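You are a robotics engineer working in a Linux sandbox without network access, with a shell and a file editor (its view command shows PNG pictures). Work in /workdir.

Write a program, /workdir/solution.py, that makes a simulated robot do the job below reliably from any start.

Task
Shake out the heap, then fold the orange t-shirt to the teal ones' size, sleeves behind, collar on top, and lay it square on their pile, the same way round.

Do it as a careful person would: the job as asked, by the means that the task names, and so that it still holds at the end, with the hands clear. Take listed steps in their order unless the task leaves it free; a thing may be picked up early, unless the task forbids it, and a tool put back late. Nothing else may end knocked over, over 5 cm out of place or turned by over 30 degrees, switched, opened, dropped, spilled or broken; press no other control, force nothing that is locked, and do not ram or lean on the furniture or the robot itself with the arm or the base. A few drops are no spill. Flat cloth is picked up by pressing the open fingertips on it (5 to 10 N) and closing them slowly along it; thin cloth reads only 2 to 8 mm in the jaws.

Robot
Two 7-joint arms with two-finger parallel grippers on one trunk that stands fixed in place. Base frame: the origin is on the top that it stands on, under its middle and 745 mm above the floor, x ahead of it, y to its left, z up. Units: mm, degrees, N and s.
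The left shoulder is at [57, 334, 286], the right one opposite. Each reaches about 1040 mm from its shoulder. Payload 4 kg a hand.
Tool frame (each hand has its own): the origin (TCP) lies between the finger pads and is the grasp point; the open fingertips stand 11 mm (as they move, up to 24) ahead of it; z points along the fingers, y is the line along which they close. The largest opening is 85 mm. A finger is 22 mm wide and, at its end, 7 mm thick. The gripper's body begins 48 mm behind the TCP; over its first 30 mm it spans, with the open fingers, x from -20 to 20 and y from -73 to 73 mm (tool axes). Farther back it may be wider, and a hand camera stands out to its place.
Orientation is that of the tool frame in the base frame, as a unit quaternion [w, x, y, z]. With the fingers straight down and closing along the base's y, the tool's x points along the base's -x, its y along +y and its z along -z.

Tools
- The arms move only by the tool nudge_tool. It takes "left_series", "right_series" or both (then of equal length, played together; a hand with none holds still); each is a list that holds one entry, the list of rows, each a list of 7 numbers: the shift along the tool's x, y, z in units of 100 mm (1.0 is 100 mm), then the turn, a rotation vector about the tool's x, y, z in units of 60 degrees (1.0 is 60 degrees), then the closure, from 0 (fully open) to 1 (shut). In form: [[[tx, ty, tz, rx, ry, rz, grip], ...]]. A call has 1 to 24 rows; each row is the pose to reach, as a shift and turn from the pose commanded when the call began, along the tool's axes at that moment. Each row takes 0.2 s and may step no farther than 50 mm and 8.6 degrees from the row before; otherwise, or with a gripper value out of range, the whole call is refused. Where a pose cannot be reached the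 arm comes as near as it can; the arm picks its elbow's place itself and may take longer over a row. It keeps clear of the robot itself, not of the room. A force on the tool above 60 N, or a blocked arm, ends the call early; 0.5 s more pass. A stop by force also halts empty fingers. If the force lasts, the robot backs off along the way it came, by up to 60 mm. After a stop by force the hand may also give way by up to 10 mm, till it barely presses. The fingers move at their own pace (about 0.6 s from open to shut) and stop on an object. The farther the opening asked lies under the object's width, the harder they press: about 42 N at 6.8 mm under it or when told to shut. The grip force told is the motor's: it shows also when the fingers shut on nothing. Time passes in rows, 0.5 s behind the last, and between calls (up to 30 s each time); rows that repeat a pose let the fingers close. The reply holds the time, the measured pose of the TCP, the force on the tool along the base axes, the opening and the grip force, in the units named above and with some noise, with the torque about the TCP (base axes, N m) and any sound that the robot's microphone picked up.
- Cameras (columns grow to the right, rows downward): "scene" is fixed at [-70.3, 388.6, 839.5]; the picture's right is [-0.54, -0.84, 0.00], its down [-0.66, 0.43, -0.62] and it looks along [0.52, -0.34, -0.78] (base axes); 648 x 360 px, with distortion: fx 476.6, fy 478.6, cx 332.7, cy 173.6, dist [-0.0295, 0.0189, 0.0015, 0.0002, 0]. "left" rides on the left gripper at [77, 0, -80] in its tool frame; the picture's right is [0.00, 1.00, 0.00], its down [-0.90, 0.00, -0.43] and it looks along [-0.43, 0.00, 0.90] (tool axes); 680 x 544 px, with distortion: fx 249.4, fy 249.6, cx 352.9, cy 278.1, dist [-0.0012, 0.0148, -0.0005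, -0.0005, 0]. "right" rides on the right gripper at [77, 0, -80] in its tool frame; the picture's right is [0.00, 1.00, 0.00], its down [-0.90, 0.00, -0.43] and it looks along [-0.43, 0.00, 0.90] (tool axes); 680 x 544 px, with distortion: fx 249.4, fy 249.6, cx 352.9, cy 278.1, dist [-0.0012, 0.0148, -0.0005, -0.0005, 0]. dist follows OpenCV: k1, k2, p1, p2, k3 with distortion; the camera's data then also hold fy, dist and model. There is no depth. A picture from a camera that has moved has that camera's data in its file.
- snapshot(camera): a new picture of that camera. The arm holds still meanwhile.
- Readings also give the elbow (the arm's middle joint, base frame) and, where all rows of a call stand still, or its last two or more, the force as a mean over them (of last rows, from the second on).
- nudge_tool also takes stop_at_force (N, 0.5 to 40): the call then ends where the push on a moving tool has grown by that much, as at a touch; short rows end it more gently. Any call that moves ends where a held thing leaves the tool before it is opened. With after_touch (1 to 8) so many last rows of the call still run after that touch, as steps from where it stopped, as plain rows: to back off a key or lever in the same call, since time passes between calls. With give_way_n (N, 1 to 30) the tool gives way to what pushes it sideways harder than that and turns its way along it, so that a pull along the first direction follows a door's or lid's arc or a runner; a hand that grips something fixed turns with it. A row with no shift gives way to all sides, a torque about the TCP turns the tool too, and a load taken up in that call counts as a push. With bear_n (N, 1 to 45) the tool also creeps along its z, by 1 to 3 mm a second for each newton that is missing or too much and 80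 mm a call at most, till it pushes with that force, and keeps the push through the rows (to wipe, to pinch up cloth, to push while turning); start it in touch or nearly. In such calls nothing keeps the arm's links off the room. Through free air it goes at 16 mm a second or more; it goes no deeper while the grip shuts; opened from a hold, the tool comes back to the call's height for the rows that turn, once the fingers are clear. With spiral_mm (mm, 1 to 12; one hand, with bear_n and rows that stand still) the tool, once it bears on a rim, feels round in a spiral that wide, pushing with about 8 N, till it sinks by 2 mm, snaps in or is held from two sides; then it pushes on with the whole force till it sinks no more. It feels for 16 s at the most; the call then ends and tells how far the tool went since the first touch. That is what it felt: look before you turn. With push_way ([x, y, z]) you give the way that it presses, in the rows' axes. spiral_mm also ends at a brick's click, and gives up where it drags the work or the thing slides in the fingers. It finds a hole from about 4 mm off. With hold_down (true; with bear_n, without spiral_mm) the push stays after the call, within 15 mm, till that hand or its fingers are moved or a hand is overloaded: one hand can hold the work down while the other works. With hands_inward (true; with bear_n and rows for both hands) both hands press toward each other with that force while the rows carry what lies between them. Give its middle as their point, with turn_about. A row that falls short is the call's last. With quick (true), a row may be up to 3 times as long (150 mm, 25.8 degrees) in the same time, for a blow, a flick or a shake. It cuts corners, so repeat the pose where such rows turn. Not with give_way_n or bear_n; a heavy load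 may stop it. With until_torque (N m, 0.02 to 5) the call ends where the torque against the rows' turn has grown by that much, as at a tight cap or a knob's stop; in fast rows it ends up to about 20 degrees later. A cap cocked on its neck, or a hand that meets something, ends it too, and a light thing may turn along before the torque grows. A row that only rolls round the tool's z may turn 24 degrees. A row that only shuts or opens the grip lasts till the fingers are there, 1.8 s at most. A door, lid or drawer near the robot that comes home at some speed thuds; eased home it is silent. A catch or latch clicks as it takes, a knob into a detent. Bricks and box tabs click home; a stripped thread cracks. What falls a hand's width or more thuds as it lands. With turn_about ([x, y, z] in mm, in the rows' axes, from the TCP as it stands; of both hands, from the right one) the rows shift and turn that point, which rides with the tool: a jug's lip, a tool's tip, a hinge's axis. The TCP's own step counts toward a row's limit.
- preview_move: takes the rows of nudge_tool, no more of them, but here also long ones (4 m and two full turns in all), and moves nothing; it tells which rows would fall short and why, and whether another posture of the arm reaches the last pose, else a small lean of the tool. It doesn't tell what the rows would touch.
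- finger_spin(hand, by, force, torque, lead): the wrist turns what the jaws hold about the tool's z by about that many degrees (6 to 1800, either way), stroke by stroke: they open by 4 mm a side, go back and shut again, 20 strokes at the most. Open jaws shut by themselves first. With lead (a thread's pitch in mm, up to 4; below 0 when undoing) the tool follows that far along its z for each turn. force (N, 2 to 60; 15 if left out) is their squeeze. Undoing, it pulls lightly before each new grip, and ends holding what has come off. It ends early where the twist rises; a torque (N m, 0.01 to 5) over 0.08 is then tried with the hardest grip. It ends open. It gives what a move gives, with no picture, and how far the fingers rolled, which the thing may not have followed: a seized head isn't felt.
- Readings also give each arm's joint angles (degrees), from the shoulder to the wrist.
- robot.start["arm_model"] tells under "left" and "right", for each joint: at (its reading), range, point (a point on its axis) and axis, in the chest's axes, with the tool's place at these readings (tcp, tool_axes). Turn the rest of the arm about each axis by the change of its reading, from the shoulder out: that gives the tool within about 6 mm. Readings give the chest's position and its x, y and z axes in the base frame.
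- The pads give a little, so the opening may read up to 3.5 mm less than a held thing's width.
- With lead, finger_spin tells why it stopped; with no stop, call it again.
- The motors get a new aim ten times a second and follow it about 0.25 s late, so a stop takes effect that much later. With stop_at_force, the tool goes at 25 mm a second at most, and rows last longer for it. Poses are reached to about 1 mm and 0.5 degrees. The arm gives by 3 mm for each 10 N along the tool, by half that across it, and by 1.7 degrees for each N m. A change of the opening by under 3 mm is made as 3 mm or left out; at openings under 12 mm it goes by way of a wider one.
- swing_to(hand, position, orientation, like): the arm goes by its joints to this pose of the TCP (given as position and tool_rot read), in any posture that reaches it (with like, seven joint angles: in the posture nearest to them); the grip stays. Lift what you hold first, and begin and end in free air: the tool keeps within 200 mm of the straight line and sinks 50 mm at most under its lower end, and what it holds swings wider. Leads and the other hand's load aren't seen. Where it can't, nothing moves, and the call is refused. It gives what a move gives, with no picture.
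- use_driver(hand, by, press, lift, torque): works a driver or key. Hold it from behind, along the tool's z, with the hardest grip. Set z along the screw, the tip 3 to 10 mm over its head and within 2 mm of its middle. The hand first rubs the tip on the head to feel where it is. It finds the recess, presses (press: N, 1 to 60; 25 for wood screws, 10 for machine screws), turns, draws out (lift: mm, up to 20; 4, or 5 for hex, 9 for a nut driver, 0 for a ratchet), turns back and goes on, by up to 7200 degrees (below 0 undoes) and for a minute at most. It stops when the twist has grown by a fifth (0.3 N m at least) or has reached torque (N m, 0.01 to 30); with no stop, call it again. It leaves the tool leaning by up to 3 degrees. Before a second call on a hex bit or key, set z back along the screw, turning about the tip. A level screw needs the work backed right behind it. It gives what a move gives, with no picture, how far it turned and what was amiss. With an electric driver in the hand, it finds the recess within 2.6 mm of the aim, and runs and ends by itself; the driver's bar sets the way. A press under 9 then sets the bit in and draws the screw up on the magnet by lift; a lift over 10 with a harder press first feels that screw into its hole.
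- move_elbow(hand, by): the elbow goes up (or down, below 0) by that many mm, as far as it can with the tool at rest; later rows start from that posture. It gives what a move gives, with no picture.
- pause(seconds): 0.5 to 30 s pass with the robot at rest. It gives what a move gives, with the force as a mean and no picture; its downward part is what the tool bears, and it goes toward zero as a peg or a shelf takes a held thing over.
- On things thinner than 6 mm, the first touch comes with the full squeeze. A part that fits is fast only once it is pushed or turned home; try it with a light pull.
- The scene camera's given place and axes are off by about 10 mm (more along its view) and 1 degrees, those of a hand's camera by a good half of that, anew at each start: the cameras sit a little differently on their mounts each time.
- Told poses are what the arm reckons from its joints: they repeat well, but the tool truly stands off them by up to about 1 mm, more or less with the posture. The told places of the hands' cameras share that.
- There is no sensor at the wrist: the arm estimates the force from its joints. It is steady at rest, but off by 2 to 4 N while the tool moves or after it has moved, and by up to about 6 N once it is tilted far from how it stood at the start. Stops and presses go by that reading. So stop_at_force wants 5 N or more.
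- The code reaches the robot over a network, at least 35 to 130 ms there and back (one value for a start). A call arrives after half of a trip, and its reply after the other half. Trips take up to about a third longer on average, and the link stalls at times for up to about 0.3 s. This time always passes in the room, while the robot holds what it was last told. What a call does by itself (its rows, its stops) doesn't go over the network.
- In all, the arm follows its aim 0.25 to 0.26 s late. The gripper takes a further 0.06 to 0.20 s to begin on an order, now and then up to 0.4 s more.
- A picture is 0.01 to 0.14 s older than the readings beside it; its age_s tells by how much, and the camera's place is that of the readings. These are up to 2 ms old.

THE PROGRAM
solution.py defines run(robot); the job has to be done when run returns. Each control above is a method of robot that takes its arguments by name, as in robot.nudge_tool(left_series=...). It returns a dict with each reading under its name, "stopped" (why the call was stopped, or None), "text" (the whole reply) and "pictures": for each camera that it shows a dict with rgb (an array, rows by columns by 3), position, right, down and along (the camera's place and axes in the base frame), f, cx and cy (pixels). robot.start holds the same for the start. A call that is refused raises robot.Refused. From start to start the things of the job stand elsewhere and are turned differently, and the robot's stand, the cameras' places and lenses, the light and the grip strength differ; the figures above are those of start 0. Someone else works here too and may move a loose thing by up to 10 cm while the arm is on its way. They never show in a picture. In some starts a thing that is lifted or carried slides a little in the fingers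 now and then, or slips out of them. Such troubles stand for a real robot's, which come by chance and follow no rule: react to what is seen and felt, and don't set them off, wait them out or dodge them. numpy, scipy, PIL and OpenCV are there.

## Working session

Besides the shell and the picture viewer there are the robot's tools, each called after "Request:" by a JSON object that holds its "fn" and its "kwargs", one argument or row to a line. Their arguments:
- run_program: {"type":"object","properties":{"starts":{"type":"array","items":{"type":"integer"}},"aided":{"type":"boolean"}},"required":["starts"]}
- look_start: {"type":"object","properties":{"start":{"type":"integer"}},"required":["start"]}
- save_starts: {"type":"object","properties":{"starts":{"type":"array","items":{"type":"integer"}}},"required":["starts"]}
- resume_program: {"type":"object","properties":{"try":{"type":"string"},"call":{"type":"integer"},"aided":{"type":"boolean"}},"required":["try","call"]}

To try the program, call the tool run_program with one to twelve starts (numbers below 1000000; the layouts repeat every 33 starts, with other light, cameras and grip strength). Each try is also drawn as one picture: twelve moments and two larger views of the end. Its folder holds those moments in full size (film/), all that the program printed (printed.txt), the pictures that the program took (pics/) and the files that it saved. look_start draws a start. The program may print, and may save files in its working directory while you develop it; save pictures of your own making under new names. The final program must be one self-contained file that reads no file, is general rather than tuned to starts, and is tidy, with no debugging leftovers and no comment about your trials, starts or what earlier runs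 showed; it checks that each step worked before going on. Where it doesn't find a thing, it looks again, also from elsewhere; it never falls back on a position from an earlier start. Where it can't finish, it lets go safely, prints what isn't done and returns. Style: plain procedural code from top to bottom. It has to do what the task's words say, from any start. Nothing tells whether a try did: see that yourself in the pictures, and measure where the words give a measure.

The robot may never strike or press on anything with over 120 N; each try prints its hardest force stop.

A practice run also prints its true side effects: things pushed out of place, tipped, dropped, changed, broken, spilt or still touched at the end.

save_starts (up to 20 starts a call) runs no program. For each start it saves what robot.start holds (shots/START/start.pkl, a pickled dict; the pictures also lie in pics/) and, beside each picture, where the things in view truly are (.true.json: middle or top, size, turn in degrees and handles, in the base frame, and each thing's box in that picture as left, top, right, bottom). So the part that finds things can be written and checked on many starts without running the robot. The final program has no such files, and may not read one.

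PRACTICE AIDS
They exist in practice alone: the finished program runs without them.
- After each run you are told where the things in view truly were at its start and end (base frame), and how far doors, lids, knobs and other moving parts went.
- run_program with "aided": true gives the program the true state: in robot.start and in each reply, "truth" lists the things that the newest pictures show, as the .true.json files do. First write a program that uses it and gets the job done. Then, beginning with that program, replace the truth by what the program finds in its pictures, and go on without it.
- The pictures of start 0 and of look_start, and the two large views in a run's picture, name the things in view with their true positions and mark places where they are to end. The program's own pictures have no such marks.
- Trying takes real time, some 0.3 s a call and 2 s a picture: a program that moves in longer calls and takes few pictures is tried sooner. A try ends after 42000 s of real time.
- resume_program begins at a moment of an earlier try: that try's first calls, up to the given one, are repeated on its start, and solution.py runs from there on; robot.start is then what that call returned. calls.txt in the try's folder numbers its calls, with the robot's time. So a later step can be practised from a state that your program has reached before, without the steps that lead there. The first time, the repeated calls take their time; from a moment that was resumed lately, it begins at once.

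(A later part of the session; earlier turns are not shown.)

```bash
cd /workdir && cat src/a_motion.py src/b_plan.py
```

```text
"""Shake out a heaped t-shirt, fold it and lay it on a pile of folded ones, with two arms.

The table, the pile, its tray and the heap are found with the hand cameras. Where the tray is in the way it is slid
aside, and put back at the end. The shirt is shaken out by its sleeves, laid face down by its hem, folded in at both
sides and then in half, and drawn onto the pile with its front up. It is looked at after every step.

A hand's pose is seven numbers: x, y, z of the shut fingertips, yaw, the wrist's lean toward x and toward y,
and the opening. At yaw 0 the fingers close along y. A "way" is a heading in the table's plane; "along" and
"across" (to the left) are measured from it. Units are mm and degrees.
"""
import cv2
import numpy as np
from scipy import ndimage
from scipy.optimize import least_squares
from scipy.spatial.transform import Rotation as Rot

HANDS = ("left", "right")
SIDES = (1, -1)
SHOULDERS = np.array([[60.0, 330.0, 286.0], [60.0, -330.0, 286.0]])
UPPER_ARM, FOREARM, HAND, TIP = 421.0, 314.0, 309.5, 24.4
ROUNDING = 5.5  # by so much a folded shirt's shaded edge reaches beyond its outline in a picture
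PATIENCE = 480  # s after which the job is not begun anew

# The robot, its last readings, the hands' aims, and what has been found of the room.
S = {}


class Setback(Exception):
    """A step did not go as it should."""


class Knock(Exception):
    """An arm has run into something, so the room is not as it is thought to be."""


def require(condition, trouble):
    if not condition:
        raise Setback(trouble)


# ---------------------------------------------------------------- geometry

def unit(way):
    return np.array([np.cos(np.radians(way)), np.sin(np.radians(way))])


def axes(way):
    return np.array([unit(way), unit(way + 90)])


def heading(v):
    return np.degrees(np.arctan2(v[..., 1], v[..., 0]))


def wrap(angle):
    return (angle + 180) % 360 - 180


def length(v):
    return np.linalg.norm(v, axis=-1)


def box_distance(points, centre, way, half):
    """Signed distance in the plane from points to a rectangle."""
    beyond = np.abs(local(points[..., :2], centre, way)) - half
    return length(np.maximum(beyond, 0)) + np.minimum(beyond.max(-1), 0)


def box_corners(half):
    return half * np.array([(1, 1), (1, -1), (-1, -1), (-1, 1)])


def distance_to(thing, points):
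    return box_distance(points, *(S[thing][name] for name in ("centre", "way", "half")))


def past_edges(points):
    """How far points lie beyond each of the table's edges."""
    return points[..., :2] @ unit(S["table"][0]) - S["table"][1]


def out_of_bounds(points):
    """The room is not surveyed, so the arms reach out past the table only toward the front and the left."""
    return (past_edges(points) - np.where(np.abs(wrap(S["table"][0] - 25)) < 85, 220, 15)).max(-1)


def local(points, origin, way):
    return (points - origin) @ axes(way).T


def frame(origin, way):
    """A function that makes poses from measures along and across a way."""
    def pose(along, across, z, yaw=0, opening=0, lean=(0, 0)):
        return np.array([*(origin + (along, across) @ axes(way)), z, way + yaw, *(lean @ axes(way)), opening], float)
    return pose


def orient(q):
    lean = Rot.from_rotvec([-q[5], q[4], 0], degrees=True)
    return lean * Rot.from_euler("z", q[3], degrees=True) * Rot.from_quat([0, 1, 0, 0])


def behind(q, by):
    """The point so far behind the fingertips."""
    return q[:3] - orient(q).apply([0, 0, by])


def alter(q, by=(0, 0, 0), back=0.0, opening=None):
    return np.array([*(behind(q, back) + by), *q[3:6], q[6] if opening is None else opening])


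# ---------------------------------------------------------------- moving

def call(name, **arguments):
    try:
        reply = getattr(S["robot"], name)(**arguments)
    except S["robot"].Refused as refusal:
        raise Setback(str(refusal)) from refusal
    if "left_position" in reply:
        S["now"] = reply
    return reply


def reading(k, name):
    return np.array(S["now"][f"{HANDS[k]}_{name}"], float)


def measured(k):
    """The pose of hand k, with the yaw counted on as the last joint has turned."""
    turn = Rot.from_quat(np.roll(reading(k, "tool_rot"), -1))
    up = -turn.apply([0, 0, 1])
    lean = unit(heading(up)) * np.degrees(np.arccos(np.clip(up[2], -1, 1)))
    yaw = heading((Rot.from_rotvec([lean[1], -lean[0], 0], degrees=True) * turn).apply([-1, 0, 0]))
    tcp = reading(k, "position")
    rough = heading(tcp + up * HAND - SHOULDERS[k]) + 180 - SIDES[k] * reading(k, "joint angles")[6]
    return np.array([*(tcp - up * TIP), rough + wrap(yaw - rough), *lean, reading(k, "finger_gap")])


def series(path):
    """The rows that lead both hands through a list of pairs of poses."""
    rows = {}
    for k, hand in enumerate(HANDS):
        start, into = behind(S["aim"][k], TIP), orient(S["aim"][k]).inv()
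        rows[hand + "_series"] = [[
            np.r_[into.apply(behind(q, TIP) - start) / 100, (into * orient(q)).as_rotvec(degrees=True) / 60,
                  np.clip(1 - q[6] / 85, 0, 1)].tolist() for q in np.array(path)[:, k]]]
    return rows


def subdivide(keys, step):
    """Pairs of poses that lead from the hands' aims through some keys, at most step mm apart."""
    path = [S["aim"]]
    for pair in np.array(keys):
        far = max(length(behind(a, TIP) - behind(b, TIP)) for a, b in zip(pair, path[-1]))
        change = pair - path[-1]
        turn = (np.abs(change[:, 3]) + length(change[:, 4:6])).max()
        rows = int(np.ceil(max(1, far / step, turn / (20 if step > 49 else 8.3))))
        path += list(np.linspace(path[-1], pair, rows + 1)[1:])
    return np.array(path[1:])


def links(k, joints):
    """The places of an arm's joints and of its TCP, the joints' axes, and the tool's turn."""
    model = S["model"][HANDS[k]]
    points, shafts = np.array([*model["point"], model["tcp"]]) + S["now"]["chest position"], np.array(model["axis"], float)
    turn = Rot.from_matrix(np.transpose(model["tool_axes"]))
    for i, angle in enumerate(joints - model["at"]):
        bend = Rot.from_rotvec(shafts[i] * angle, degrees=True)
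        points[i:], shafts[i:], turn = bend.apply(points[i:] - points[i]) + points[i], bend.apply(shafts[i:]), bend * turn
    return points, shafts, turn


def elbows_clear(keys):
    """Whether the elbows keep within bounds on the way, given that the joints always move as little as they can."""
    for k in (0, 1):
        joints, out = reading(k, "joint angles"), []
        for q in np.repeat(subdivide(keys, 48)[:, k], 2, axis=0):
            points, shafts, turn = links(k, joints)
            miss = np.r_[(behind(q, TIP) - points[7]) / 1000, (orient(q) * turn.inv()).as_rotvec()]
            rates = np.vstack([np.cross(shafts, points[7] - points[:7]).T / 1000, shafts.T])
            change = np.degrees(np.linalg.lstsq(rates, miss, rcond=0.003)[0])
            joints = joints + change / max(1, np.abs(change).max() / 15)
            out.append(out_of_bounds(points[3]))
        if max(out) > max(-52, out[0] + 5):
            return False
    return True


def track(keys, step=48.0, **options):
    """Move both hands through pairs of poses, by at most step mm a row."""
    if not elbows_clear(keys):
        raise Setback("an elbow would swing out too far")
    path = subdivide(keys, step)
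    for first in range(0, len(path), 24):
        part = path[first:first + 24]
        reply = call("nudge_tool", **series(part), quick=step > 49, **options)
        S["aim"] = part[-1]
        if reply["stopped"] or "out of reach" in reply["text"]:
            S["aim"] = np.array([measured(k) for k in (0, 1)])
            S["aim"][:, 6] *= S["aim"][:, 6] > 18
            trouble = reply["stopped"] or "an arm fell short"
            raise Knock(trouble) if "passed its limit" in trouble else Setback(trouble)


# ---------------------------------------------------------------- planning

# Balls that cover a hand: place in the tool frame, share of the opening added to y, radius.
HAND_BALLS = np.array([
    [0, 4, 8, 0.5, 13], [0, -4, 8, -0.5, 13], [0, 12, -25, 0.5, 18], [0, -12, -25, -0.5, 18],
    [0, 38, -58, 0.21, 19], [0, -38, -58, -0.21, 19], [0, 0, -95, 0, 43], [-38, 0, -95, 0, 26],
    [85, 0, -92, 0, 20], [55, 28, -150, 0, 22], [55, -28, -150, 0, 22], [0, 0, -145, 0, 43],
    [0, 0, -200, 0, 43], [0, 0, -255, 0, 48], [0, 0, -HAND, 0, 60]])
RADII = np.r_[HAND_BALLS[:, 4], 46, 46, 48, 66, 52, 52, 52, 52].astype(np.float32)
# Balls that cover the arms' feet and the mast between them.
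POSTS = np.array(
    [[60, s * 330, z, r] for s in SIDES for z, r in ((15, 50), (60, 50), (105, 50), (150, 52), (205, 58), (286, 68))]
    + [[0, 0, 30, 52], [45, 0, 115, 32], [0, 0, 110, 36]]
    + [[35 - 0.21 * z, 0, z, 26] for z in range(160, 800, 55)], np.float32)
EFFORT = 800  # the cost of sliding the tray aside, against that of working in cramped room


def over(x):
    return np.maximum(x, 0) ** 2


def dot(a, b):
    return (a * b).sum(-1)


def distances(a, b):
    return np.sqrt(np.abs(dot(a, a)[..., None] + dot(b, b)[..., None, :] - 2 * a @ np.swapaxes(b, -1, -2)))


def arm(k, q):
    """For poses of hand k with the elbow up: the balls that cover the arm, its joint angles, and the tool's y."""
    lean = Rot.from_rotvec((q[..., [5, 4, 4]] * [-1, 1, 0]).reshape(-1, 3), degrees=True).as_matrix()
    lean = lean.reshape(*q.shape[:-1], 3, 3)
    c, s = unit(q[..., 3:4])
    x, y, z = -c * lean[..., 0] - s * lean[..., 1], c * lean[..., 1] - s * lean[..., 0], -lean[..., 2]
    hand = (q[..., :3] - TIP * z)[..., None, :] + HAND_BALLS[:, :4] @ np.stack([x, y, z, y * q[..., 6:]], -2)
    reach = hand[..., -1, :] - SHOULDERS[k]
    far, way = length(reach), heading(reach)
    spread = np.arccos(np.clip((UPPER_ARM ** 2 + far ** 2 - FOREARM ** 2) / (2 * UPPER_ARM * far), -1, 1))
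    tilt = np.arctan2(length(reach[..., :2]), reach[..., 2]) - spread
    upper = UPPER_ARM * np.stack([*(np.sin(tilt) * unit(way)), np.cos(tilt)], -1)
    fore, left = (reach - upper) / FOREARM, np.stack([*unit(way + 90), 0 * way], -1)
    limbs = [upper + fore * t for t in (235, 160, 85)] + [upper * t for t in (1, 0.8, 0.6, 0.4, 0.2)]
    roll = q[..., 3] - way
    roll = roll + wrap(np.degrees(np.arctan2(-dot(fore, y), -dot(fore, x))) - roll)
    bend = [np.degrees(np.arccos(np.clip(dot(fore, v), -1, 1))) for v in (upper / UPPER_ARM, z)]
    twist = np.degrees(np.arctan2(dot(z, left), dot(z, np.cross(left, fore))))
    joints = [-SIDES[k] * way, np.degrees(tilt), 0 * way, bend[0], SIDES[k] * twist, bend[1], SIDES[k] * (180 - roll)]
    return np.concatenate([hand, SHOULDERS[k] + np.stack(limbs, -2)], -2).astype(np.float32), joints, y


def arm_strain(k, q, margin):
    """An arm's balls, how badly it nears its limits and the things around, and how uneasy the posture is."""
    balls, joints, closing = arm(k, q)
    n = len(HAND_BALLS)
    far = length(balls[..., n - 1, :] - SHOULDERS[k])
    strain = over(255 + margin - far) + over(far - 712 + margin / 2)
    strain += 16 * over(joints[5] - 110 + margin / 3) + 4 * over(np.abs(joints[6]) - 155 + margin / 2)
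    strain += over(RADII[:-4, None] + POSTS[:, 3] + margin - distances(balls[..., :-4, :], POSTS[:, :3])).max(-1).sum(-1)
    strain += over(out_of_bounds(balls[..., :-3, :]) + RADII[:-3] + margin - 12).sum(-1)
    palm = balls[..., 2:9, :]
    strain += over(RADII[2:9] + 5 - palm[..., 2]).sum(-1)
    if "pile" in S:
        strain += over(RADII[2:9] - np.maximum(distance_to("pile", palm) - 4, palm[..., 2] - S["pile"]["top"] - 8)).sum(-1)
    # An upright upper arm or a hand that leans out of the arm's plane swivels the elbow; pinching fingers need to be level.
    unease = 0.15 * over(16 - joints[1]) + 6 * margin * np.sin(np.radians(joints[4:6])).prod(0) ** 2
    unease += 6 * (closing[..., 2] * q[..., 6]) ** 2 * ((q[..., 2] < 70) & (q[..., 6] > 38))
    return balls, strain, unease


def crowding(a, b, margin):
    return over(RADII[:, None] + RADII + margin - distances(a, b)).max(-1).sum(-1)


def departure(q, wish, grip):
    """How far paths lie from their wish; after the frame in which the hands grip, their yaw counts from that one's."""
    off = q - wish
    off[:, grip + 1:, :, 3] -= off[:, grip:grip + 1, :, 3]
    return off


def relax(q, wish, weight, margin, lead, steps):
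    """Bend paths (choice, frame, hand, pose) clear of trouble, near their wish; an endless weight pins a value."""
    free = np.isfinite(weight)
    weight = np.where(free, weight, 0)
    probes = np.vstack([np.zeros(7), np.eye(7)[:6] * 0.5])[:, None, None, :]
    smooth = np.array([0.002, 0.002, 0.002, 0.02, 0.03, 0.03, 0])
    apart = np.full((len(weight), 1, 1), margin, np.float32)
    apart[:lead + 1] += 30
    grip = lead + 2 if lead else 0
    size, last = free * np.array([8, 8, 8, 4, 3, 3, 0.0]), 0
    for _ in range(steps):
        (a, strain_a, unease_a), (b, strain_b, unease_b) = (arm_strain(k, q[:, :, k] + probes, margin) for k in (0, 1))
        cost = np.stack([strain_a + unease_a + crowding(a, b[0], apart), strain_b + unease_b + crowding(a[0], b, apart)], -1)
        off = departure(q, wish, grip)
        slope = 2 * weight * off
        slope[..., :6] += np.moveaxis(cost[1:] - cost[0], 0, -1) * 2
        kink = 2 * smooth * np.diff(off, axis=1)
        slope[:, 1:] += kink
        slope[:, :-1] -= kink
        sign = np.sign(slope) * (np.abs(slope) > 0.02)
        size = size * np.where(sign * last < 0, 0.5, np.where(sign * last > 0, 1.15, 1))
        q, last = q - sign * size, sign * (sign * last >= 0)
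    fine = np.concatenate(np.linspace(q[:, :-1], q[:, 1:], 4)[1:], 1)
    (a, strain_a, unease_a), (b, strain_b, unease_b) = (arm_strain(k, fine[:, :, k], margin - 6) for k in (0, 1))
    strain = (strain_a + strain_b + crowding(a, b, margin - 6)).max(1)
    return q, 5 * strain + (weight * departure(q, wish, grip) ** 2).sum((1, 2, 3)) + (unease_a + unease_b).sum(1) / 3


def wound(k, poses):
    """Poses with their yaw counted as the last joint allows."""
    middle = heading(poses[:, :3] - SHOULDERS[k]).mean() + 180
    return poses + np.eye(7)[3] * 360 * np.round((middle - poses[:, 3].mean()) / 360)


def plan(path, margin, lead=0, turns=(0,)):
    """Ways to follow a wished path of pairs of poses, best first.

    The hands may lean and yaw. With lead, so many free frames lead to the path; without, the hands go on as
    they stand. With several turns, each hand adds one of them to its yaw, and either may take either part.
    """
    wishes, dislike = [], []
    for order in ([0, 1], [1, 0])[:len(turns)]:
        for turn in [(a, b) for a in turns for b in turns]:
            wish = np.array(path)[:, order]
            wish[..., 3] += turn
            for k in (0, 1):
                if lead:
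                    wish[:, k] = wound(k, wish[:, k])
                else:
                    wish[:, k, 3] += 180 * np.round((S["aim"][k, 3] - wish[0, k, 3]) / 180)
            before = np.linspace(S["aim"], wish[0], lead + 2)[:-1]
            for pair in before[1:]:
                gap = pair[0, :2] - pair[1, :2]
                pair[:, :2] += np.outer(SIDES, unit(heading(gap + (0, 30))) * max(0, 290 - length(gap)) / 2)
            wishes.append(np.concatenate([before, wish]))
            dislike.append(0.1 * np.abs(wish[0, :, 3] - S["aim"][:, 3]).max() + 0.05 * over(wish[0, 1, 1] - wish[0, 0, 1]))
    wish, dislike = np.array(wishes), np.array(dislike)
    weight = np.full(wish.shape[1:], np.inf)
    weight[1:, :, 3:6] = 0.05, 0.02, 0.02
    weight[1:][(wish[:, 1:, :, [2, 6]] > (90, 18)).all((0, -1)), :2] = 0.03
    weight[1:lead + 1, :, :4] = 0.002, 0.002, np.inf, 0.005
    upright = wish.copy()
    upright[:, lead + 1:, :, 4:6] = 0
    q, cost = relax(upright, wish, weight, margin, lead, 12)
    best = np.argsort(cost + dislike)[:6]
    q, cost = relax(q[best], wish[best], weight, margin, lead, 26)
    return q[np.argsort(cost + dislike[best]), 1:]


def aside(k, busy):
    """A pose in which hand k waits, clear of the other hand's poses."""
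    ways, now = SIDES[k] * np.arange(-20, 101, 10.0), S["aim"][k]
    roll = np.clip(now[3] - heading(now[:3] - SHOULDERS[k]), 60, 300)
    q = np.array([frame(SHOULDERS[k, :2], way)(430, 0, 380, roll, 85) for way in ways])
    balls, strain, _ = arm_strain(k, q, 40)
    strain += crowding(balls[:, None], arm(1 - k, np.array(busy))[0], 70).max(1)
    return q[np.argmin(strain + 0.1 * length(q[:, :2] - now[:2]))]


def find_room(trunk, sleeves, pinches, passes, trays):
    """Where a shirt, the places to pinch it and the places that the hands pass fit best on the table.

    Gives a cost, an origin and a way for each of some places of the tray.
    """
    weights, half = np.r_[np.ones(len(trunk)), [0.4] * len(sleeves)], S["tray"]["half"]
    cloth, pinches, passes = np.array(trunk + sleeves), np.array(pinches), np.array(pinches + passes)
    middle = (np.max(trunk, 0) + np.min(trunk, 0)) / 2
    spots = grid(np.array([390, -100]), 0, 190, 220, 10).reshape(-1, 1, 2)
    ways, costs = 0.6 * S["table"][0][0] + np.arange(-35, 36, 5), []
    for way in ways:
        c, p, h = (spots + (points - middle) @ axes(way) for points in (cloth, pinches, passes))
        brink = past_edges(p).max(-1)
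        cost = 0.5 * over(past_edges(c).max(-1) + 15) @ weights + (2 * over(brink + 35) + 0.02 * over(brink + 110)).sum(1)
        cost += 0.0004 * over(length(h[..., None, :] - SHOULDERS[:, :2]).max(-1) - 690).sum(1)
        cost += 0.01 * over(np.abs(h[..., 1]) + 50 - SHOULDERS[0, 1]).sum(1)
        for post, closest, easy in (((20, 0), 90, 150), (SHOULDERS[0, :2], 115, 220), (SHOULDERS[1, :2], 115, 220)):
            cost += 10 * over(62 - box_distance(spots[:, 0], post, way, np.ptp(trunk, axis=0) / 2))
            cost += (4 * over(closest - length(h - post)) + 0.008 * over(easy - length(h - post))).sum(1)
        costs.append(cost + 0.1 * (way - ways.mean()) ** 2)
    costs, rooms = np.array(costs), []
    i, j = np.nonzero(costs < costs.min() + 8000)
    c, p = (np.float32(spots[j] + (points - middle) @ np.moveaxis(axes(ways[i]), 2, 0)) for points in (cloth, pinches))
    for centre, way in trays:
        near, gripped = (box_distance(points, centre, way, half) for points in (c, p))
        cost = costs[i, j] + (0.05 * over(60 - near) + 0.7 * over(-near)) @ weights
        cost += (0.1 * over(70 - gripped) + 2 * over(40 - gripped)).sum(1)
        best = cost.argmin()
        rooms.append((cost[best], spots[j[best], 0] - middle @ axes(ways[i[best]]), ways[i[best]]))
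    return rooms


def mirrored(points):
    return [(along, s * across) for along, across in points for s in SIDES]


def flat_room(trays):
    """Room for the flat shirt, from the middle of its hem toward its collar."""
    trunk = [(a, b) for a in np.linspace(0, 345, 8) for b in (-158, 0, 158)] + mirrored([(0, 70), (378, 120), (412, 60)])
    passes = mirrored([(a, 145) for a in range(55, 506, 45)] + [(10, 25), (10, 75)])
    return find_room(trunk, mirrored([(255, 200), (335, 200)]), mirrored([(15, 148), (305, 195), (8, 70)]), passes, trays)


def spread_path(half):
    """Along, across and z of the hands as they lay down, from its far edge on, a shirt that hangs by its sleeves."""
    return np.linspace((75, half, 285), (-275, min(half, 185), 62), 4)


def spread_room(trays, half=217):
    """Room to lay out a hanging shirt, from the middle of its far edge."""
    path = spread_path(half)[:, :2]
    trunk = [(a, b) for a in np.linspace(0, -305, 5) for b in (-165, 0, 165)]
    passes = mirrored(np.vstack(np.linspace(path[:-1], path[1:], 3)))
    return find_room(trunk, mirrored([path[-1] + (-35, 35)]), mirrored([(15, 110), (-25, 190)]), passes, trays)


def tray_place():
    return S["tray"]["centre"], S["tray"]["way"]


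def is_off_tray():
    return distance_to("tray", S["shirt"]["edge"]).min() > 8


def better_tray_place():
    """A place to slide the tray to, where the heap touches it or that is worth the room it makes; else None."""
    (home, turned), half, heap = tray_place(), S["tray"]["half"], S["shirt"]["edge"]
    places, efforts = [(home, turned)], [0 if is_off_tray() else np.inf]
    if efforts[0] + flat_room(places)[0][0] + spread_room(places)[0][0] < EFFORT:
        return None
    for way in turned, turned + np.clip((S["table"][0][0] - turned + 45) % 90 - 45, -22, 22):
        for centre in grid(home, S["table"][0][0], 240, 240, 20)[::2].reshape(-1, 2):
            far, jut = length(centre - home), past_edges(centre + box_corners(half) @ axes(way)).max(0)
            to_robot, to_heap = (box_distance(points, centre, way, half).min() for points in (POSTS[:13], heap))
            away = (centre - home) @ (home - heap.mean(0)) > 0
            if away and to_robot > 100 and to_heap > 30 and jut.max() < 48 and 30 < far < 280:
                awkward = 0.2 * over(jut - 15).sum() + 0.02 * over(length(centre - SHOULDERS[:, :2]).max() - 650)
                places.append((centre, way))
                efforts.append(EFFORT + far + 2 * abs(way - turned) + awkward)
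    costs = [flat[0] + spread[0] for flat, spread in zip(flat_room(places), spread_room(places))]
    best = np.argmin(np.add(costs, efforts))
    return places[best] if best else None
```

```bash
cd /workdir && cat src/c_see.py
```

```text
# ---------------------------------------------------------------- pictures

CELL = 2.0


def largest(mask):
    mask = ndimage.binary_opening(mask, iterations=2).astype(np.uint8)
    disc = cv2.getStructuringElement(cv2.MORPH_ELLIPSE, (7, 7))
    labels, count = ndimage.label(cv2.morphologyEx(mask, cv2.MORPH_CLOSE, disc))
    return ndimage.binary_fill_holes(labels == 1 + np.bincount(labels.ravel())[1:].argmax()) if count else labels > 0


def picture(k, shot):
    """A shot of hand k's camera without its distortion, cut off above the fingers, with its colours told apart."""
    lens = np.array([[shot["f"], 0, shot["cx"]], [0, shot.get("fy", shot["f"]), shot["cy"]], [0, 0, 1]], float)
    rgb = cv2.undistort(np.maximum(shot["rgb"], 1), lens, np.array(shot.get("dist", [0] * 5), float))
    rgb = rgb[:int(shot["cy"] + 0.1 * shot["f"])]
    return {"hand": k, "rgb": rgb, "shown": ndimage.binary_erosion(rgb.any(-1), iterations=3), **colours(rgb),
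            "lens": lens, "place": np.array(shot["position"], float),
            "axes": np.array([shot[a] for a in ("right", "down", "along")], float)}


def colours(rgb):
    """How orange, how green and how warm each pixel is, and a mask of all that is as warm as wood."""
    red, green, blue = np.moveaxis(np.log(cv2.GaussianBlur(rgb.astype(np.float32), (0, 0), 1) + 4), -1, 0)
    warm = (red - blue > 0.15) & (red - green > 0.07) & (red > 4)
    return {"tint": np.stack([1.3 * red - blue, green - (red + blue) / 2, red - blue], -1), "warm": warm}


def wood_tint(pics):
    """The table's tint in the pictures of one camera, taken just in front of the robot."""
    chart = grid(np.array([220, 0]), 0, 160, 300, 5)
    tints = [seen_at(p, p["tint"], chart, 0)[seen_at(p, np.uint8(p["warm"]), chart, 0) > 0] for p in pics]
    return np.median(np.vstack(tints), 0)


def remounted(pic, mount):
    """The picture with its camera shifted and turned a little."""
    return dict(pic, place=pic["place"] + mount[:3] @ pic["axes"],
                axes=Rot.from_rotvec(mount[3:], degrees=True).as_matrix() @ pic["axes"])


def calibrated(pic):
    """The picture with its camera set right, masks of the shirts and of wood, and how like the tray it looks."""
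    wood = S["wood"][pic["hand"]]
    glow, green, warmth = np.moveaxis(pic["tint"] - wood, -1, 0)
    wooden = pic["warm"] & (warmth > -0.45 * wood[2])
    teal = (green - warmth / 2 > 0.48) & (green > 0.07) & (pic["rgb"][..., 1] > 36)
    return dict(remounted(pic, S["mounts"][pic["hand"]]), orange=largest(wooden & (glow > 0.26)), teal=largest(teal),
                wood=wooden, tray=np.where(wooden, np.clip(green / 0.03 - 1, -1, 1), -1))


def snapshot(k):
    return calibrated(picture(k, call("snapshot", camera=HANDS[k])["pictures"][HANDS[k]]))


def rays(pic, pixels):
    ray = np.c_[pixels, np.ones(len(pixels))] @ np.linalg.inv(pic["lens"]).T @ pic["axes"]
    return ray / length(ray)[:, None]


def pixels_of(pic, points, z):
    seen = (np.insert(points, 2, z, axis=-1) - pic["place"]) @ (pic["lens"] @ pic["axes"]).T
    return np.where(seen[..., 2:] > 1, seen[..., :2] / np.maximum(seen[..., 2:], 1), -9).astype(np.float32)


def grid(centre, way, along, across, cell=CELL):
    """Points round a centre, in rows along a way and columns across it."""
    steps = [np.arange(-half, half + cell / 2, cell) for half in (along, across)]
    return centre + np.stack(np.meshgrid(*steps, indexing="ij"), -1) @ axes(way)


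def seen_at(pic, image, points, z):
    """What an image of the picture's size holds at a grid of points; 0 where they are out of view."""
    return cv2.remap(image, pixels_of(pic, points, z), None, cv2.INTER_LINEAR)


def match_features(views):
    """For pairs of views: their indices, and the pixels at which both show the same features."""
    chart, finder, found = grid(np.array([400, 50]), 0, 450, 600, 1.5), cv2.SIFT_create(900, contrastThreshold=0.008), []
    for pic in views:
        grey = cv2.cvtColor(pic["rgb"], cv2.COLOR_RGB2GRAY)
        inside = cv2.erode(seen_at(pic, pic["shown"].astype(np.uint8), chart, 0), np.ones((15, 15)))
        points, looks = finder.detectAndCompute(seen_at(pic, grey, chart, 0), inside)
        spots = chart[0, 0] + np.array([p.pt[::-1] for p in points]).reshape(-1, 2) * 1.5
        found.append((pixels_of(pic, spots, 0), looks))
    pairs = []
    for a in range(len(views)):
        for b in range(a):
            if min(len(found[a][0]), len(found[b][0])) > 5:
                near = cv2.BFMatcher().knnMatch(found[a][1], found[b][1], k=2)
                sure = [m for m, rival in near if m.distance < 0.75 * rival.distance]
                pairs.append((a, b, found[a][0][[m.queryIdx for m in sure]], found[b][0][[m.trainIdx for m in sure]]))
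    return pairs


def crossings(views, pairs):
    """For each pair of rays to one feature: the angle by which they miss each other, and the height at which they cross."""
    found = []
    for a, b, at_a, at_b in pairs:
        u, v, base = rays(views[a], at_a), rays(views[b], at_b), views[b]["place"] - views[a]["place"]
        normal, off_u, off_v = np.cross(u, v), np.cross(base, u), np.cross(base, v)
        found.append([normal @ base / np.hypot(length(off_u), length(off_v)),
                      views[a]["place"][2] + u[:, 2] * dot(off_v, normal) / dot(normal, normal)])
    return np.hstack(found)


def find_mounts(views):
    """How the hand cameras sit, so that rays to one feature meet, those to the table at height 0; and the pile's height."""
    pairs, usual = match_features(views), np.array([4, 4, 4, 0.35, 0.35, 0.35])
    kinds = [np.stack([p["wood"] & ~p["orange"] & (cv2.blur(p["tray"], (5, 5)) < 0), p["teal"]]) for p in views]
    kinds = [ndimage.binary_erosion(masks, np.ones((1, 9, 9))) for masks in kinds]
    on_table, on_pile = np.hstack([kinds[a][:, at[:, 1].astype(int), at[:, 0].astype(int)] for a, _, at, _ in pairs])
    require(on_pile.any(), "the pile's height cannot be made out")

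    def crossed(x):
        return crossings([remounted(pic, x.reshape(2, 6)[pic["hand"]] * usual) for pic in views], pairs)

    def misfit(x, scale):
        miss, z = crossed(x)
        return np.r_[x, np.tanh(np.r_[miss, z[on_table] / 1500] / scale) * scale / 0.002]

    x = np.zeros(12)
    for scale in (0.02, 0.007, 0.003):
        x = least_squares(misfit, x, args=(scale,), max_nfev=8).x
    return x.reshape(2, 6) * usual, np.median(crossed(x)[1, on_pile])


def best_fit(pic, score, corners, z, centre, ways, reach):
    """The place and way at which a polygon covers the highest score, and the mean score under it."""
    half = np.ceil(np.abs(corners).max(0) / CELL) * CELL
    shape = np.zeros((2 * half / CELL + 1).astype(int), np.float32)
    cv2.fillPoly(shape, [np.round((corners + half)[:, ::-1] / CELL).astype(np.int32)], 1)
    fits = []
    for way in ways:
        points = grid(centre, way, *(half + reach))
        match = cv2.matchTemplate(cv2.GaussianBlur(seen_at(pic, score, points, z), (0, 0), 2), shape, cv2.TM_CCORR)
        at = np.array(np.unravel_index(match.argmax(), match.shape))
        fits.append((centre + (at * CELL - reach) @ axes(way), way, match.max() / shape.sum()))
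    return max(fits, key=lambda fit: fit[2])


def outline(pic, mask, z):
    """The edge of a mask on the level z, as points 2 mm apart that run anticlockwise."""
    rims = cv2.findContours(cv2.resize(mask.astype(np.uint8), None, fx=3, fy=3), cv2.RETR_EXTERNAL, cv2.CHAIN_APPROX_NONE)[0]
    require(rims, "a shirt is not in view")
    ray = rays(pic, (max(rims, key=len)[:, 0] - 1) / 3)
    edge = pic["place"][:2] + ray[:, :2] * (z - pic["place"][2]) / np.minimum(ray[:, 2:], -0.05)
    edge = ndimage.gaussian_filter1d(edge, 3, axis=0, mode="wrap")
    walked = np.r_[0, length(np.diff(edge, axis=0)).cumsum()]
    return np.stack([np.interp(np.arange(0, walked[-1], CELL), walked, c) for c in edge.T], -1)


def find_table(pics):
    """The outward ways of the table's four edges and their distances, as far as the pictures show its top."""
    chart = grid(np.zeros(2), 0, 1100, 1100, 5)
    votes = sum(seen_at(p, np.float32(np.where(p["teal"] | p["wood"], 1.5, -1) * p["shown"]), chart, 0) for p in pics)
    votes, fits = np.sign(votes) - np.float32(0.03), []
    for way in range(-60, 30):
        at = ((grid(np.zeros(2), way, 1000, 1000, 5) + 1100) / 5).astype(np.float32)
        score = cv2.remap(votes, at[..., 1], at[..., 0], cv2.INTER_LINEAR)
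        spans = [(170, 260), (170, 260)]
        for axis in (0, 1, 0, 1):
            sums = np.moveaxis(score, axis, 0)[:, slice(*spans[1 - axis])].sum(1).cumsum()
            spans[axis] = sums[:200].argmin(), 200 + sums[200:].argmax()
        (back, front), (right, left) = (np.array(spans) - 200) * 5.0
        fits.append((np.diff(sums[list(spans[1])])[0], way + 90.0 * np.arange(4), np.array([front, left, -back, -right])))
    return max(fits, key=lambda fit: fit[0])[1:]


def rectangle(edge):
    """The centre, way and half sizes of the smallest rectangle round some points, with its way along its length."""
    centre, size, way = cv2.minAreaRect(edge.astype(np.float32))
    return np.array(centre), way + 90 * (size[0] < size[1]), np.sort(size)[::-1] / 2


def find_pile(pic, top):
    """The pile, from a picture taken above it; its way runs from the collar to the fold."""
    rims, ways = [outline(pic, pic["teal"], z) for z in (top - 6, 12)], np.arange(360.0)
    middle = rims[0].mean(0)
    reach = np.min([np.interp(ways, heading(rim - middle), length(rim - middle), period=360) for rim in rims], 0)
    edge = middle + (reach * unit(ways)).T
    centre, way, half = rectangle(edge)
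    require(half[1] > half[0] / 2, "what looks teal is no pile of shirts")
    ends = (edge - centre) @ unit(way)
    hollow = -box_distance(edge, centre, way, half)
    if hollow[ends > 0.6 * half[0]].mean() > hollow[ends < -0.6 * half[0]].mean():
        way += 180
    half[1] = find_band(edge, way)[3].mean()
    return {"centre": centre, "way": wrap(way), "half": half, "top": top, "edge": local(edge, centre, way), "pic": pic}


def find_tray(pic, sizes):
    """The tray under the pile, with the one of some half sizes that fits it best."""
    pile, score = S["pile"], np.float32(np.where(pic["orange"] | pic["teal"] | ~pic["shown"], 0, pic["tray"] + 0.2))
    fits = [(*best_fit(pic, score, box_corners(half), 10, pile["centre"], pile["way"] + np.arange(-10, 11), 70), half)
            for half in sizes]
    centre, way, _, half = max(fits, key=lambda fit: fit[2] * fit[3].prod())
    return {"centre": centre, "way": way, "half": half}


# ---------------------------------------------------------------- the shirt's outline

def area(edge):
    return cv2.contourArea(edge.astype(np.float32))


def extreme(edge, way, slack=1.5):
    """The middle of the part of an outline that reaches farthest in a way."""
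    reach = edge @ unit(way)
    return edge[reach > reach.max() - slack].mean(0)


def end_at(points, across, end=1):
    """How far an outline, given along and across, reaches toward its far (1) or near (-1) end at some places across."""
    off = np.abs(points[:, 1] - np.array(across)[..., None])
    return np.where(off < off.min(-1, keepdims=True) + 2, end * points[:, 0], -np.inf).max(-1)


def side_at(points, along, side):
    """How far an outline reaches to its left (1) or right (-1) at some places along."""
    return end_at(points[:, ::-1], along, side)


def find_collar(points):
    """The middle between the two peaks that a collar makes in the far end of an outline, and how marked they are."""
    across = np.arange(-50, 51, 2.0)
    ends = np.maximum(end_at(points, across[:, None] + [-72, -52, 0, 52, 72]), points[:, 0].max() - 45)
    score = ndimage.gaussian_filter1d(ends @ [-0.35, 0.85, -1, 0.85, -0.35], 2)
    return np.array([ends[score.argmax(), [1, 3]].mean(), across[score.argmax()]]), score.max()


def neckline(pic, collar, way, z):
    """How dark a seam arcs across the way from a collar's tips, at the depth of a front neckline."""
    deep, across = np.mgrid[25:90, -40:41]
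    arcs = collar + np.stack([deep - across ** 2 / 65, across], -1) @ axes(way)
    shade = np.log(seen_at(pic, np.float32(pic["rgb"][..., :2].sum(-1)), arcs, z).mean(1) + 1)
    return (ndimage.grey_closing(shade, 15) - shade)[12:-12].max()


def find_axis(edge, way, sides=SIDES, half=0):
    """Of a shirt at full length: the hem's middle, the way and distance to the collar, and how clearly that shows.

    The middle is taken to lie half in from the given sides.
    """
    hem = edge.mean(0)
    for _ in range(3):
        points = local(edge, hem, way)
        waist = 80 - np.median(end_at(points, np.arange(-40, 41, 10), -1))
        across = np.mean([s * (np.median(side_at(points, waist + np.arange(-30, 31, 10), s)) - half) for s in sides])
        collar, clear = find_collar(points - (waist, across))
        hem, way = hem + (waist, across) @ axes(way) - 80 * unit(way + heading(collar)), way + heading(collar)
    return hem, way, length(collar) + 80, clear


def find_band(edge, way):
    """Of a shirt with its sides folded in: its middle, way and length, and its half widths from the near end on."""
    centre = edge.mean(0)
    for _ in range(4):
        points = local(edge, centre, way)
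        near, far = points[:, 0].min(), points[:, 0].max()
        along = np.linspace(near + 38, far - 38, 9)
        halves = np.array([side_at(points, along, s) for s in SIDES])
        slope, off = np.polyfit(along - along.mean(), (halves[0] - halves[1]) / 2, 1)
        centre, way = centre + (along.mean(), off) @ axes(way), way + np.degrees(np.arctan(slope))
    return centre, way, far - near, halves
```

```bash
cd /workdir && cat src/d_steps.py
```

```text
# ---------------------------------------------------------------- going, looking, pinching

LEAD = 5


def swing(k, q):
    """Take arm k to a pose by its joints, with the elbow up; tells whether it could."""
    try:
        call("swing_to", hand=HANDS[k], position=behind(q, TIP).tolist(),
             orientation=np.roll(orient(q).as_quat(), 1).tolist(), like=[float(j) for j in arm(k, q)[1]])
    except Setback:
        return False
    S["aim"][k, :6] = measured(k)[:6]
    require(not S["now"].get("stopped"), "an arm has met something on its way")
    return True


def travel(pairs):
    """Move the empty hands through free air, and put an arm's posture right where it drifts."""
    for part in np.array_split(np.array(pairs), (len(pairs) + 1) // 2):
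        try:
            track(part, 110)
        except Setback:
            if S["now"].get("stopped"):
                break
        for k, q in enumerate(part[-1]):
            if np.abs(wrap(reading(k, "joint angles") - arm(k, q)[1])).max() > 25:
                swing(k, q)
    for k in (0, 1, 0):
        if length(measured(k)[:6] - pairs[-1][k, :6]) > 6:
            swing(k, pairs[-1][k])
        S["aim"][k, :6] = measured(k)[:6]


def reachable(pairs):
    try:
        return elbows_clear(pairs) and "short" not in call("preview_move", **series(pairs[:24]))["text"]
    except Setback:
        return False


def approach(path, turns=(0, 180)):
    """Bring the hands over the start of a path; gives the path as they can follow it."""
    path = [[alter(q, (0, 0, 100)) for q in path[0]], *path]
    for margin, rank in ((12, 0), (28, 0), (20, 1), (20, 2)):
        pairs = plan(path, margin, LEAD, turns)[rank % len(turns) ** 2]
        travel(pairs[:LEAD + 1])
        if length(S["aim"] - pairs[LEAD]).max() < 30 and reachable(pairs[LEAD + 1:]):
            return pairs[LEAD + 1:]
    raise Setback("the arms cannot follow the path")


def onward(path):
    """A path as the hands can follow it from where they stand."""
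    for margin in (12, 28, 45):
        pairs = plan(path, margin)[0]
        if reachable(pairs):
            return pairs
    raise Setback("the arms cannot follow the path")


def alone(k, poses):
    """A path for hand k, with the other hand waiting aside."""
    waiting = aside(1 - k, poses)
    return [[q, waiting][::SIDES[k]] for q in poses]


def easiest(choices):
    """Of choices of a hand, its poses and a price, the index of the one that strains the arm least."""
    return np.argmin([price + sum(arm_strain(k, wound(k, np.array(poses)), 25)[1:]).max() for k, poses, price in choices])


def view(centre, way, height):
    """A picture from above a place, with its long side along a way."""
    choices = []
    for k in (0, 1):
        for turn in (90, 270):
            for lean in range(-20, 40, 4):
                q = frame(centre, way + turn)(70 - 0.12 * height, 0, 0, opening=85)
                q[4:6] = lean * unit(heading(SHOULDERS[k, :2] - centre))
                poses = wound(k, alter(q, back=height)[None])
                choices.append((k, poses, lean ** 2 + 0.2 * np.abs(poses[0] - S["aim"][k])[[0, 1, 3]].sum()))
    k, poses, _ = choices[easiest(choices)]
    travel(plan(alone(k, poses), 15, LEAD)[0])
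    return snapshot(k)


def survey(height):
    """Pictures all over the table from both hands."""
    views = []
    for x, ys, yaw in ((330, (170, -170), 90), (300, (200, -200), 0), (380, (300, -230), -90)):
        pair = np.array([[x, y, height, 180 + s * yaw, 0, 0, 85] for s, y in zip(SIDES, ys)], float)
        if not views:
            for k in [k for k in (0, 1) if not swing(k, pair[k])]:
                swing(k, pair[k])
        travel([pair])
        views += [snapshot(k) for k in (0, 1)]
    return views


def spot(colour, pics):
    """Roughly where a colour lies on the table, or None."""
    chart = grid(np.array([300, 0]), 0, 700, 800, 10)
    votes = sum(seen_at(p, np.float32(p[colour] - 0.4 * p["shown"]), chart, 20) for p in pics)
    found = largest((votes > 0.3) & (past_edges(chart).max(-1) < 0))
    return chart[found].mean(0) if found.any() else None


def look(colour, centre, way, height):
    """A picture from above that shows all of the shirts of one colour; searches where they are not as expected."""
    for attempt in range(6):
        if centre is None:
            centre = spot(colour, survey(400 - 25 * attempt))
        if centre is not None:
            pic = view(centre, way, height)
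            if pic[colour].sum() < 1500 or area(outline(pic, pic[colour], 10)) > 220000:
                centre = None
                continue
            edge = outline(pic, pic[colour], 10)
            cut = seen_at(pic, np.uint8(ndimage.binary_erosion(pic["shown"], iterations=2)), edge[None], 10)[0] == 0
            edge = local(edge, centre, way)
            off = (edge.max(0) + edge.min(0)) / 2
            if length(off) < 45 + 15 * attempt and cut.sum() < 12 + 8 * attempt ** 2:
                return pic
            if cut.any():
                off += 30 * unit(heading(edge[cut].mean(0) - off))
            centre = centre + off @ axes(way)
    raise Setback(f"no {colour} shirt is to be seen")


def follow_pile(pic):
    """Correct the pile's place from a picture in which the orange shirt covers some of it."""
    pile = S["pile"]
    score = np.float32(np.select([pic["orange"], pic["teal"], pic["shown"]], [0, 1, -1], -0.2))
    kept, best = (best_fit(pic, score, pile["edge"], pile["top"] - 6, pile["centre"], pile["way"] + turns, reach)
                  for turns, reach in ((np.zeros(1), 0), (np.arange(-24, 25, 2), 120)))
    if best[2] > kept[2] + 0.08:
        pile.update(centre=best[0], way=best[1])
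    pile["pic"] = pic


def see_pile():
    """Look where the pile and its tray stand."""
    pile, edge = S["pile"], S["shirt"]["edge"]
    if distance_to("pile", np.vstack([edge, edge.mean(0)])).min() < 0:
        follow_pile(view(pile["centre"], pile["way"], 330))
    else:
        found = find_pile(look("teal", pile["centre"], pile["way"], 330), pile["top"])
        pile.update(centre=found["centre"], way=pile["way"] + wrap(2 * (found["way"] - pile["way"])) / 2, pic=found["pic"])
    S["tray"] = find_tray(pile["pic"], [S["tray"]["half"]])


def expect(centre, way, height, thickness, end):
    """Note where the shirt is about to lie, from what height to look at it, and by which end to take it next."""
    S["shirt"].update(centre=centre, way=way, height=height, thickness=thickness, end=end)


def see_shirt():
    """Look at the orange shirt and note its outline."""
    shirt = S["shirt"]
    pic, z = look("orange", shirt["centre"], shirt["way"], shirt["height"]), shirt["thickness"]
    if distance_to("pile", outline(pic, pic["orange"], z).mean(0)) < 0:
        z += S["pile"]["top"]
        follow_pile(pic)
    edge = outline(pic, pic["orange"], z)
    shirt.update(pic=pic, edge=edge, centre=edge.mean(0), z=z)


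def check_unmoved(hands, pic, colour, z):
    """Check from close by that the cloth under some hands still lies as in an earlier picture.

    A second doubt straight after the fresh look that the first has led to is put down to the light.
    """
    changed = 0
    for k in hands:
        near, points = snapshot(k), grid(S["aim"][k, :2], 0, 70, 70)
        then, now, *shown = (seen_at(p, np.uint8(p[name]), points, z) > 0 for name in (colour, "shown") for p in (pic, near))
        changed = max(changed, ndimage.binary_erosion((then != now) & shown[0] & shown[1], iterations=3).sum())
    S["doubt"] = changed > 200 and not S["doubt"]
    require(not S["doubt"], f"the {colour} cloth seems to have moved")


def check_held():
    require(all(reading(k, "finger_gap") >= 1 for k in (0, 1)), "a hand holds nothing")


def touch(k, q):
    """The height at which hand k meets something as it comes down from a pose."""
    pair = S["aim"].copy()
    pair[k] = q
    track([pair])
    pair[k, 2] = 2
    try:
        track([pair], 5, stop_at_force=8)
    except Setback:
        pass
    return S["aim"][k, 2]


def pinch(opened, shut):
    """Set the open fingertips down and close them slowly; rows that also stir the hand keep their pace."""
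    corner = np.outer([8 * abs(orient(q).apply([1, 0, 0])[2]) for q in opened], np.eye(7)[2])
    opened, steps = opened + corner, int(np.ceil(opened[:, 6].min() / 14))
    keys = list(subdivide([[alter(q, back=by) for q in opened] for by in (14, 0, -0.3)], 22))
    for i in range(1, steps + 2):
        pair = opened + min(1, i / steps) * (shut - opened) * [1, 1, 0, 0, 0, 0, 1]
        keys.append([alter(q, orient(q).apply([0.8 * (-1) ** i, 0, 0])) for q in pair])
    track(keys)
    check_held()


def let_go(pairs):
    """Open the fingers where they stand, then draw off through some pairs of poses."""
    track([[alter(q, (0, 0, up), opening=gone[6]) for q, gone in zip(S["aim"], pairs[0])] for up in (1.5, 3)])
    track(pairs)


def by_rim(side, by=0, turn=0, yaw=90):
    """Poses that take the tray by the rim of its side 0, 1, 2 or 3, shift and turn it, and leave it."""
    (centre, way), rim = tray_place(), S["tray"]["half"][side % 2] - 3
    stations = (0, 0, 5.5, 22), (0, 0, 5.5, 0), (0.5, 0, 5.5, 0), (1, 0, 5.5, 0), (1, 6, 25, 20), (1, 30, 120, 20)
    return [frame(centre + t * by, way + 90 * side + t * turn)(rim + out, 0, z, yaw, opening, (18, 0))
            for t, out, z, opening in stations]


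def slide_tray(centre, way):
    """Take the pile's tray by its rim, where that is free, and slide it over the table to a place."""
    tray, pile, shirt, choices = S["tray"], S["pile"], S["shirt"], []
    by, turn = centre - tray["centre"], wrap(way - tray["way"])
    for side in range(4):
        for k, yaw in ((0, 90), (0, 270), (1, 90), (1, 270)):
            poses = by_rim(side, by, turn, yaw)
            free = min(distance_to("pile", poses[0]), length(shirt["edge"] - poses[0][:2]).min() + 8)
            choices.append((k, poses, 20 * over(28 - free) - 0.3 * by @ unit(tray["way"] + 90 * side)))
    k, poses, _ = choices[easiest(choices)]
    pairs, loaded = approach(alone(k, poses), (0,)), distance_to("pile", shirt["edge"].mean(0)) < 0
    check_unmoved([k], pile["pic"], *(("orange", shirt["z"]) if loaded else ("teal", pile["top"])))
    pinch(*pairs[:2])
    track(pairs[2:4], 20)

    def carried(points):
        return centre + local(points, tray["centre"], tray["way"]) @ axes(way)

    if loaded:
        shirt["edge"] = carried(shirt["edge"])
    pile.update(centre=carried(pile["centre"]), way=pile["way"] + turn)
    tray.update(centre=centre, way=way)
    let_go(pairs[4:])


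def move_tray(centre, way):
    """Slide the tray until it is seen to stand at a place; tells whether it does."""
    for _ in range(4):
        try:
            slide_tray(centre, way)
        except Setback as trouble:
            print(f"slide_tray: {trouble}.")
            set_down()
        see_pile()
        if length(centre - S["tray"]["centre"]) < 25 and abs(wrap(way - S["tray"]["way"])) < 15:
            return True
    return False


def put_tray_back(centre, way):
    """Slide the tray back to where it stood, unless the shirt is left in its way; tells whether it is there."""
    edge = S["shirt"]["edge"]
    if distance_to("pile", edge.mean(0)) > 0 and box_distance(edge, centre, way, S["tray"]["half"]).min() < 0:
        return False
    try:
        see_pile()
        return move_tray(centre, way)
    except Setback:
        return False


def get_bearings(robot):
    """Survey the table, set the cameras right, and find the pile, its tray and the heap."""
    S.clear()
    S.update(robot=robot, now=robot.start, start=robot.start["time"], model=robot.start["arm_model"], shirt={}, doubt=False,
             mounts=np.zeros((2, 6)), wood=np.zeros((2, 3)), table=(90.0 * np.arange(4), np.array([600, 450, 200, 450])))
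    S["aim"] = np.array([measured(k) for k in (0, 1)])
    views = [picture(k, robot.start["pictures"][HANDS[k]]) for k in (0, 1)] + survey(380)
    S["wood"] = [wood_tint(views[k::2]) for k in (0, 1)]
    views = [calibrated(pic) for pic in views]
    S["table"] = find_table(views)
    views.append(look("teal", spot("teal", views), S["table"][0][0], 330))
    S["mounts"], top = find_mounts(views)
    views = [calibrated(pic) for pic in views]
    S["table"] = find_table(views)
    S["pile"] = find_pile(views[-1], top)
    S["tray"] = find_tray(views[-1], [S["pile"]["half"] + margin for margin in range(24, 50, 4)])
    S["tray"] = find_tray(views[-1], grid(S["tray"]["half"], 0, 4, 4).reshape(-1, 2))
    expect(spot("orange", views), S["table"][0][0], 330, 10, 1)
    see_shirt()
```

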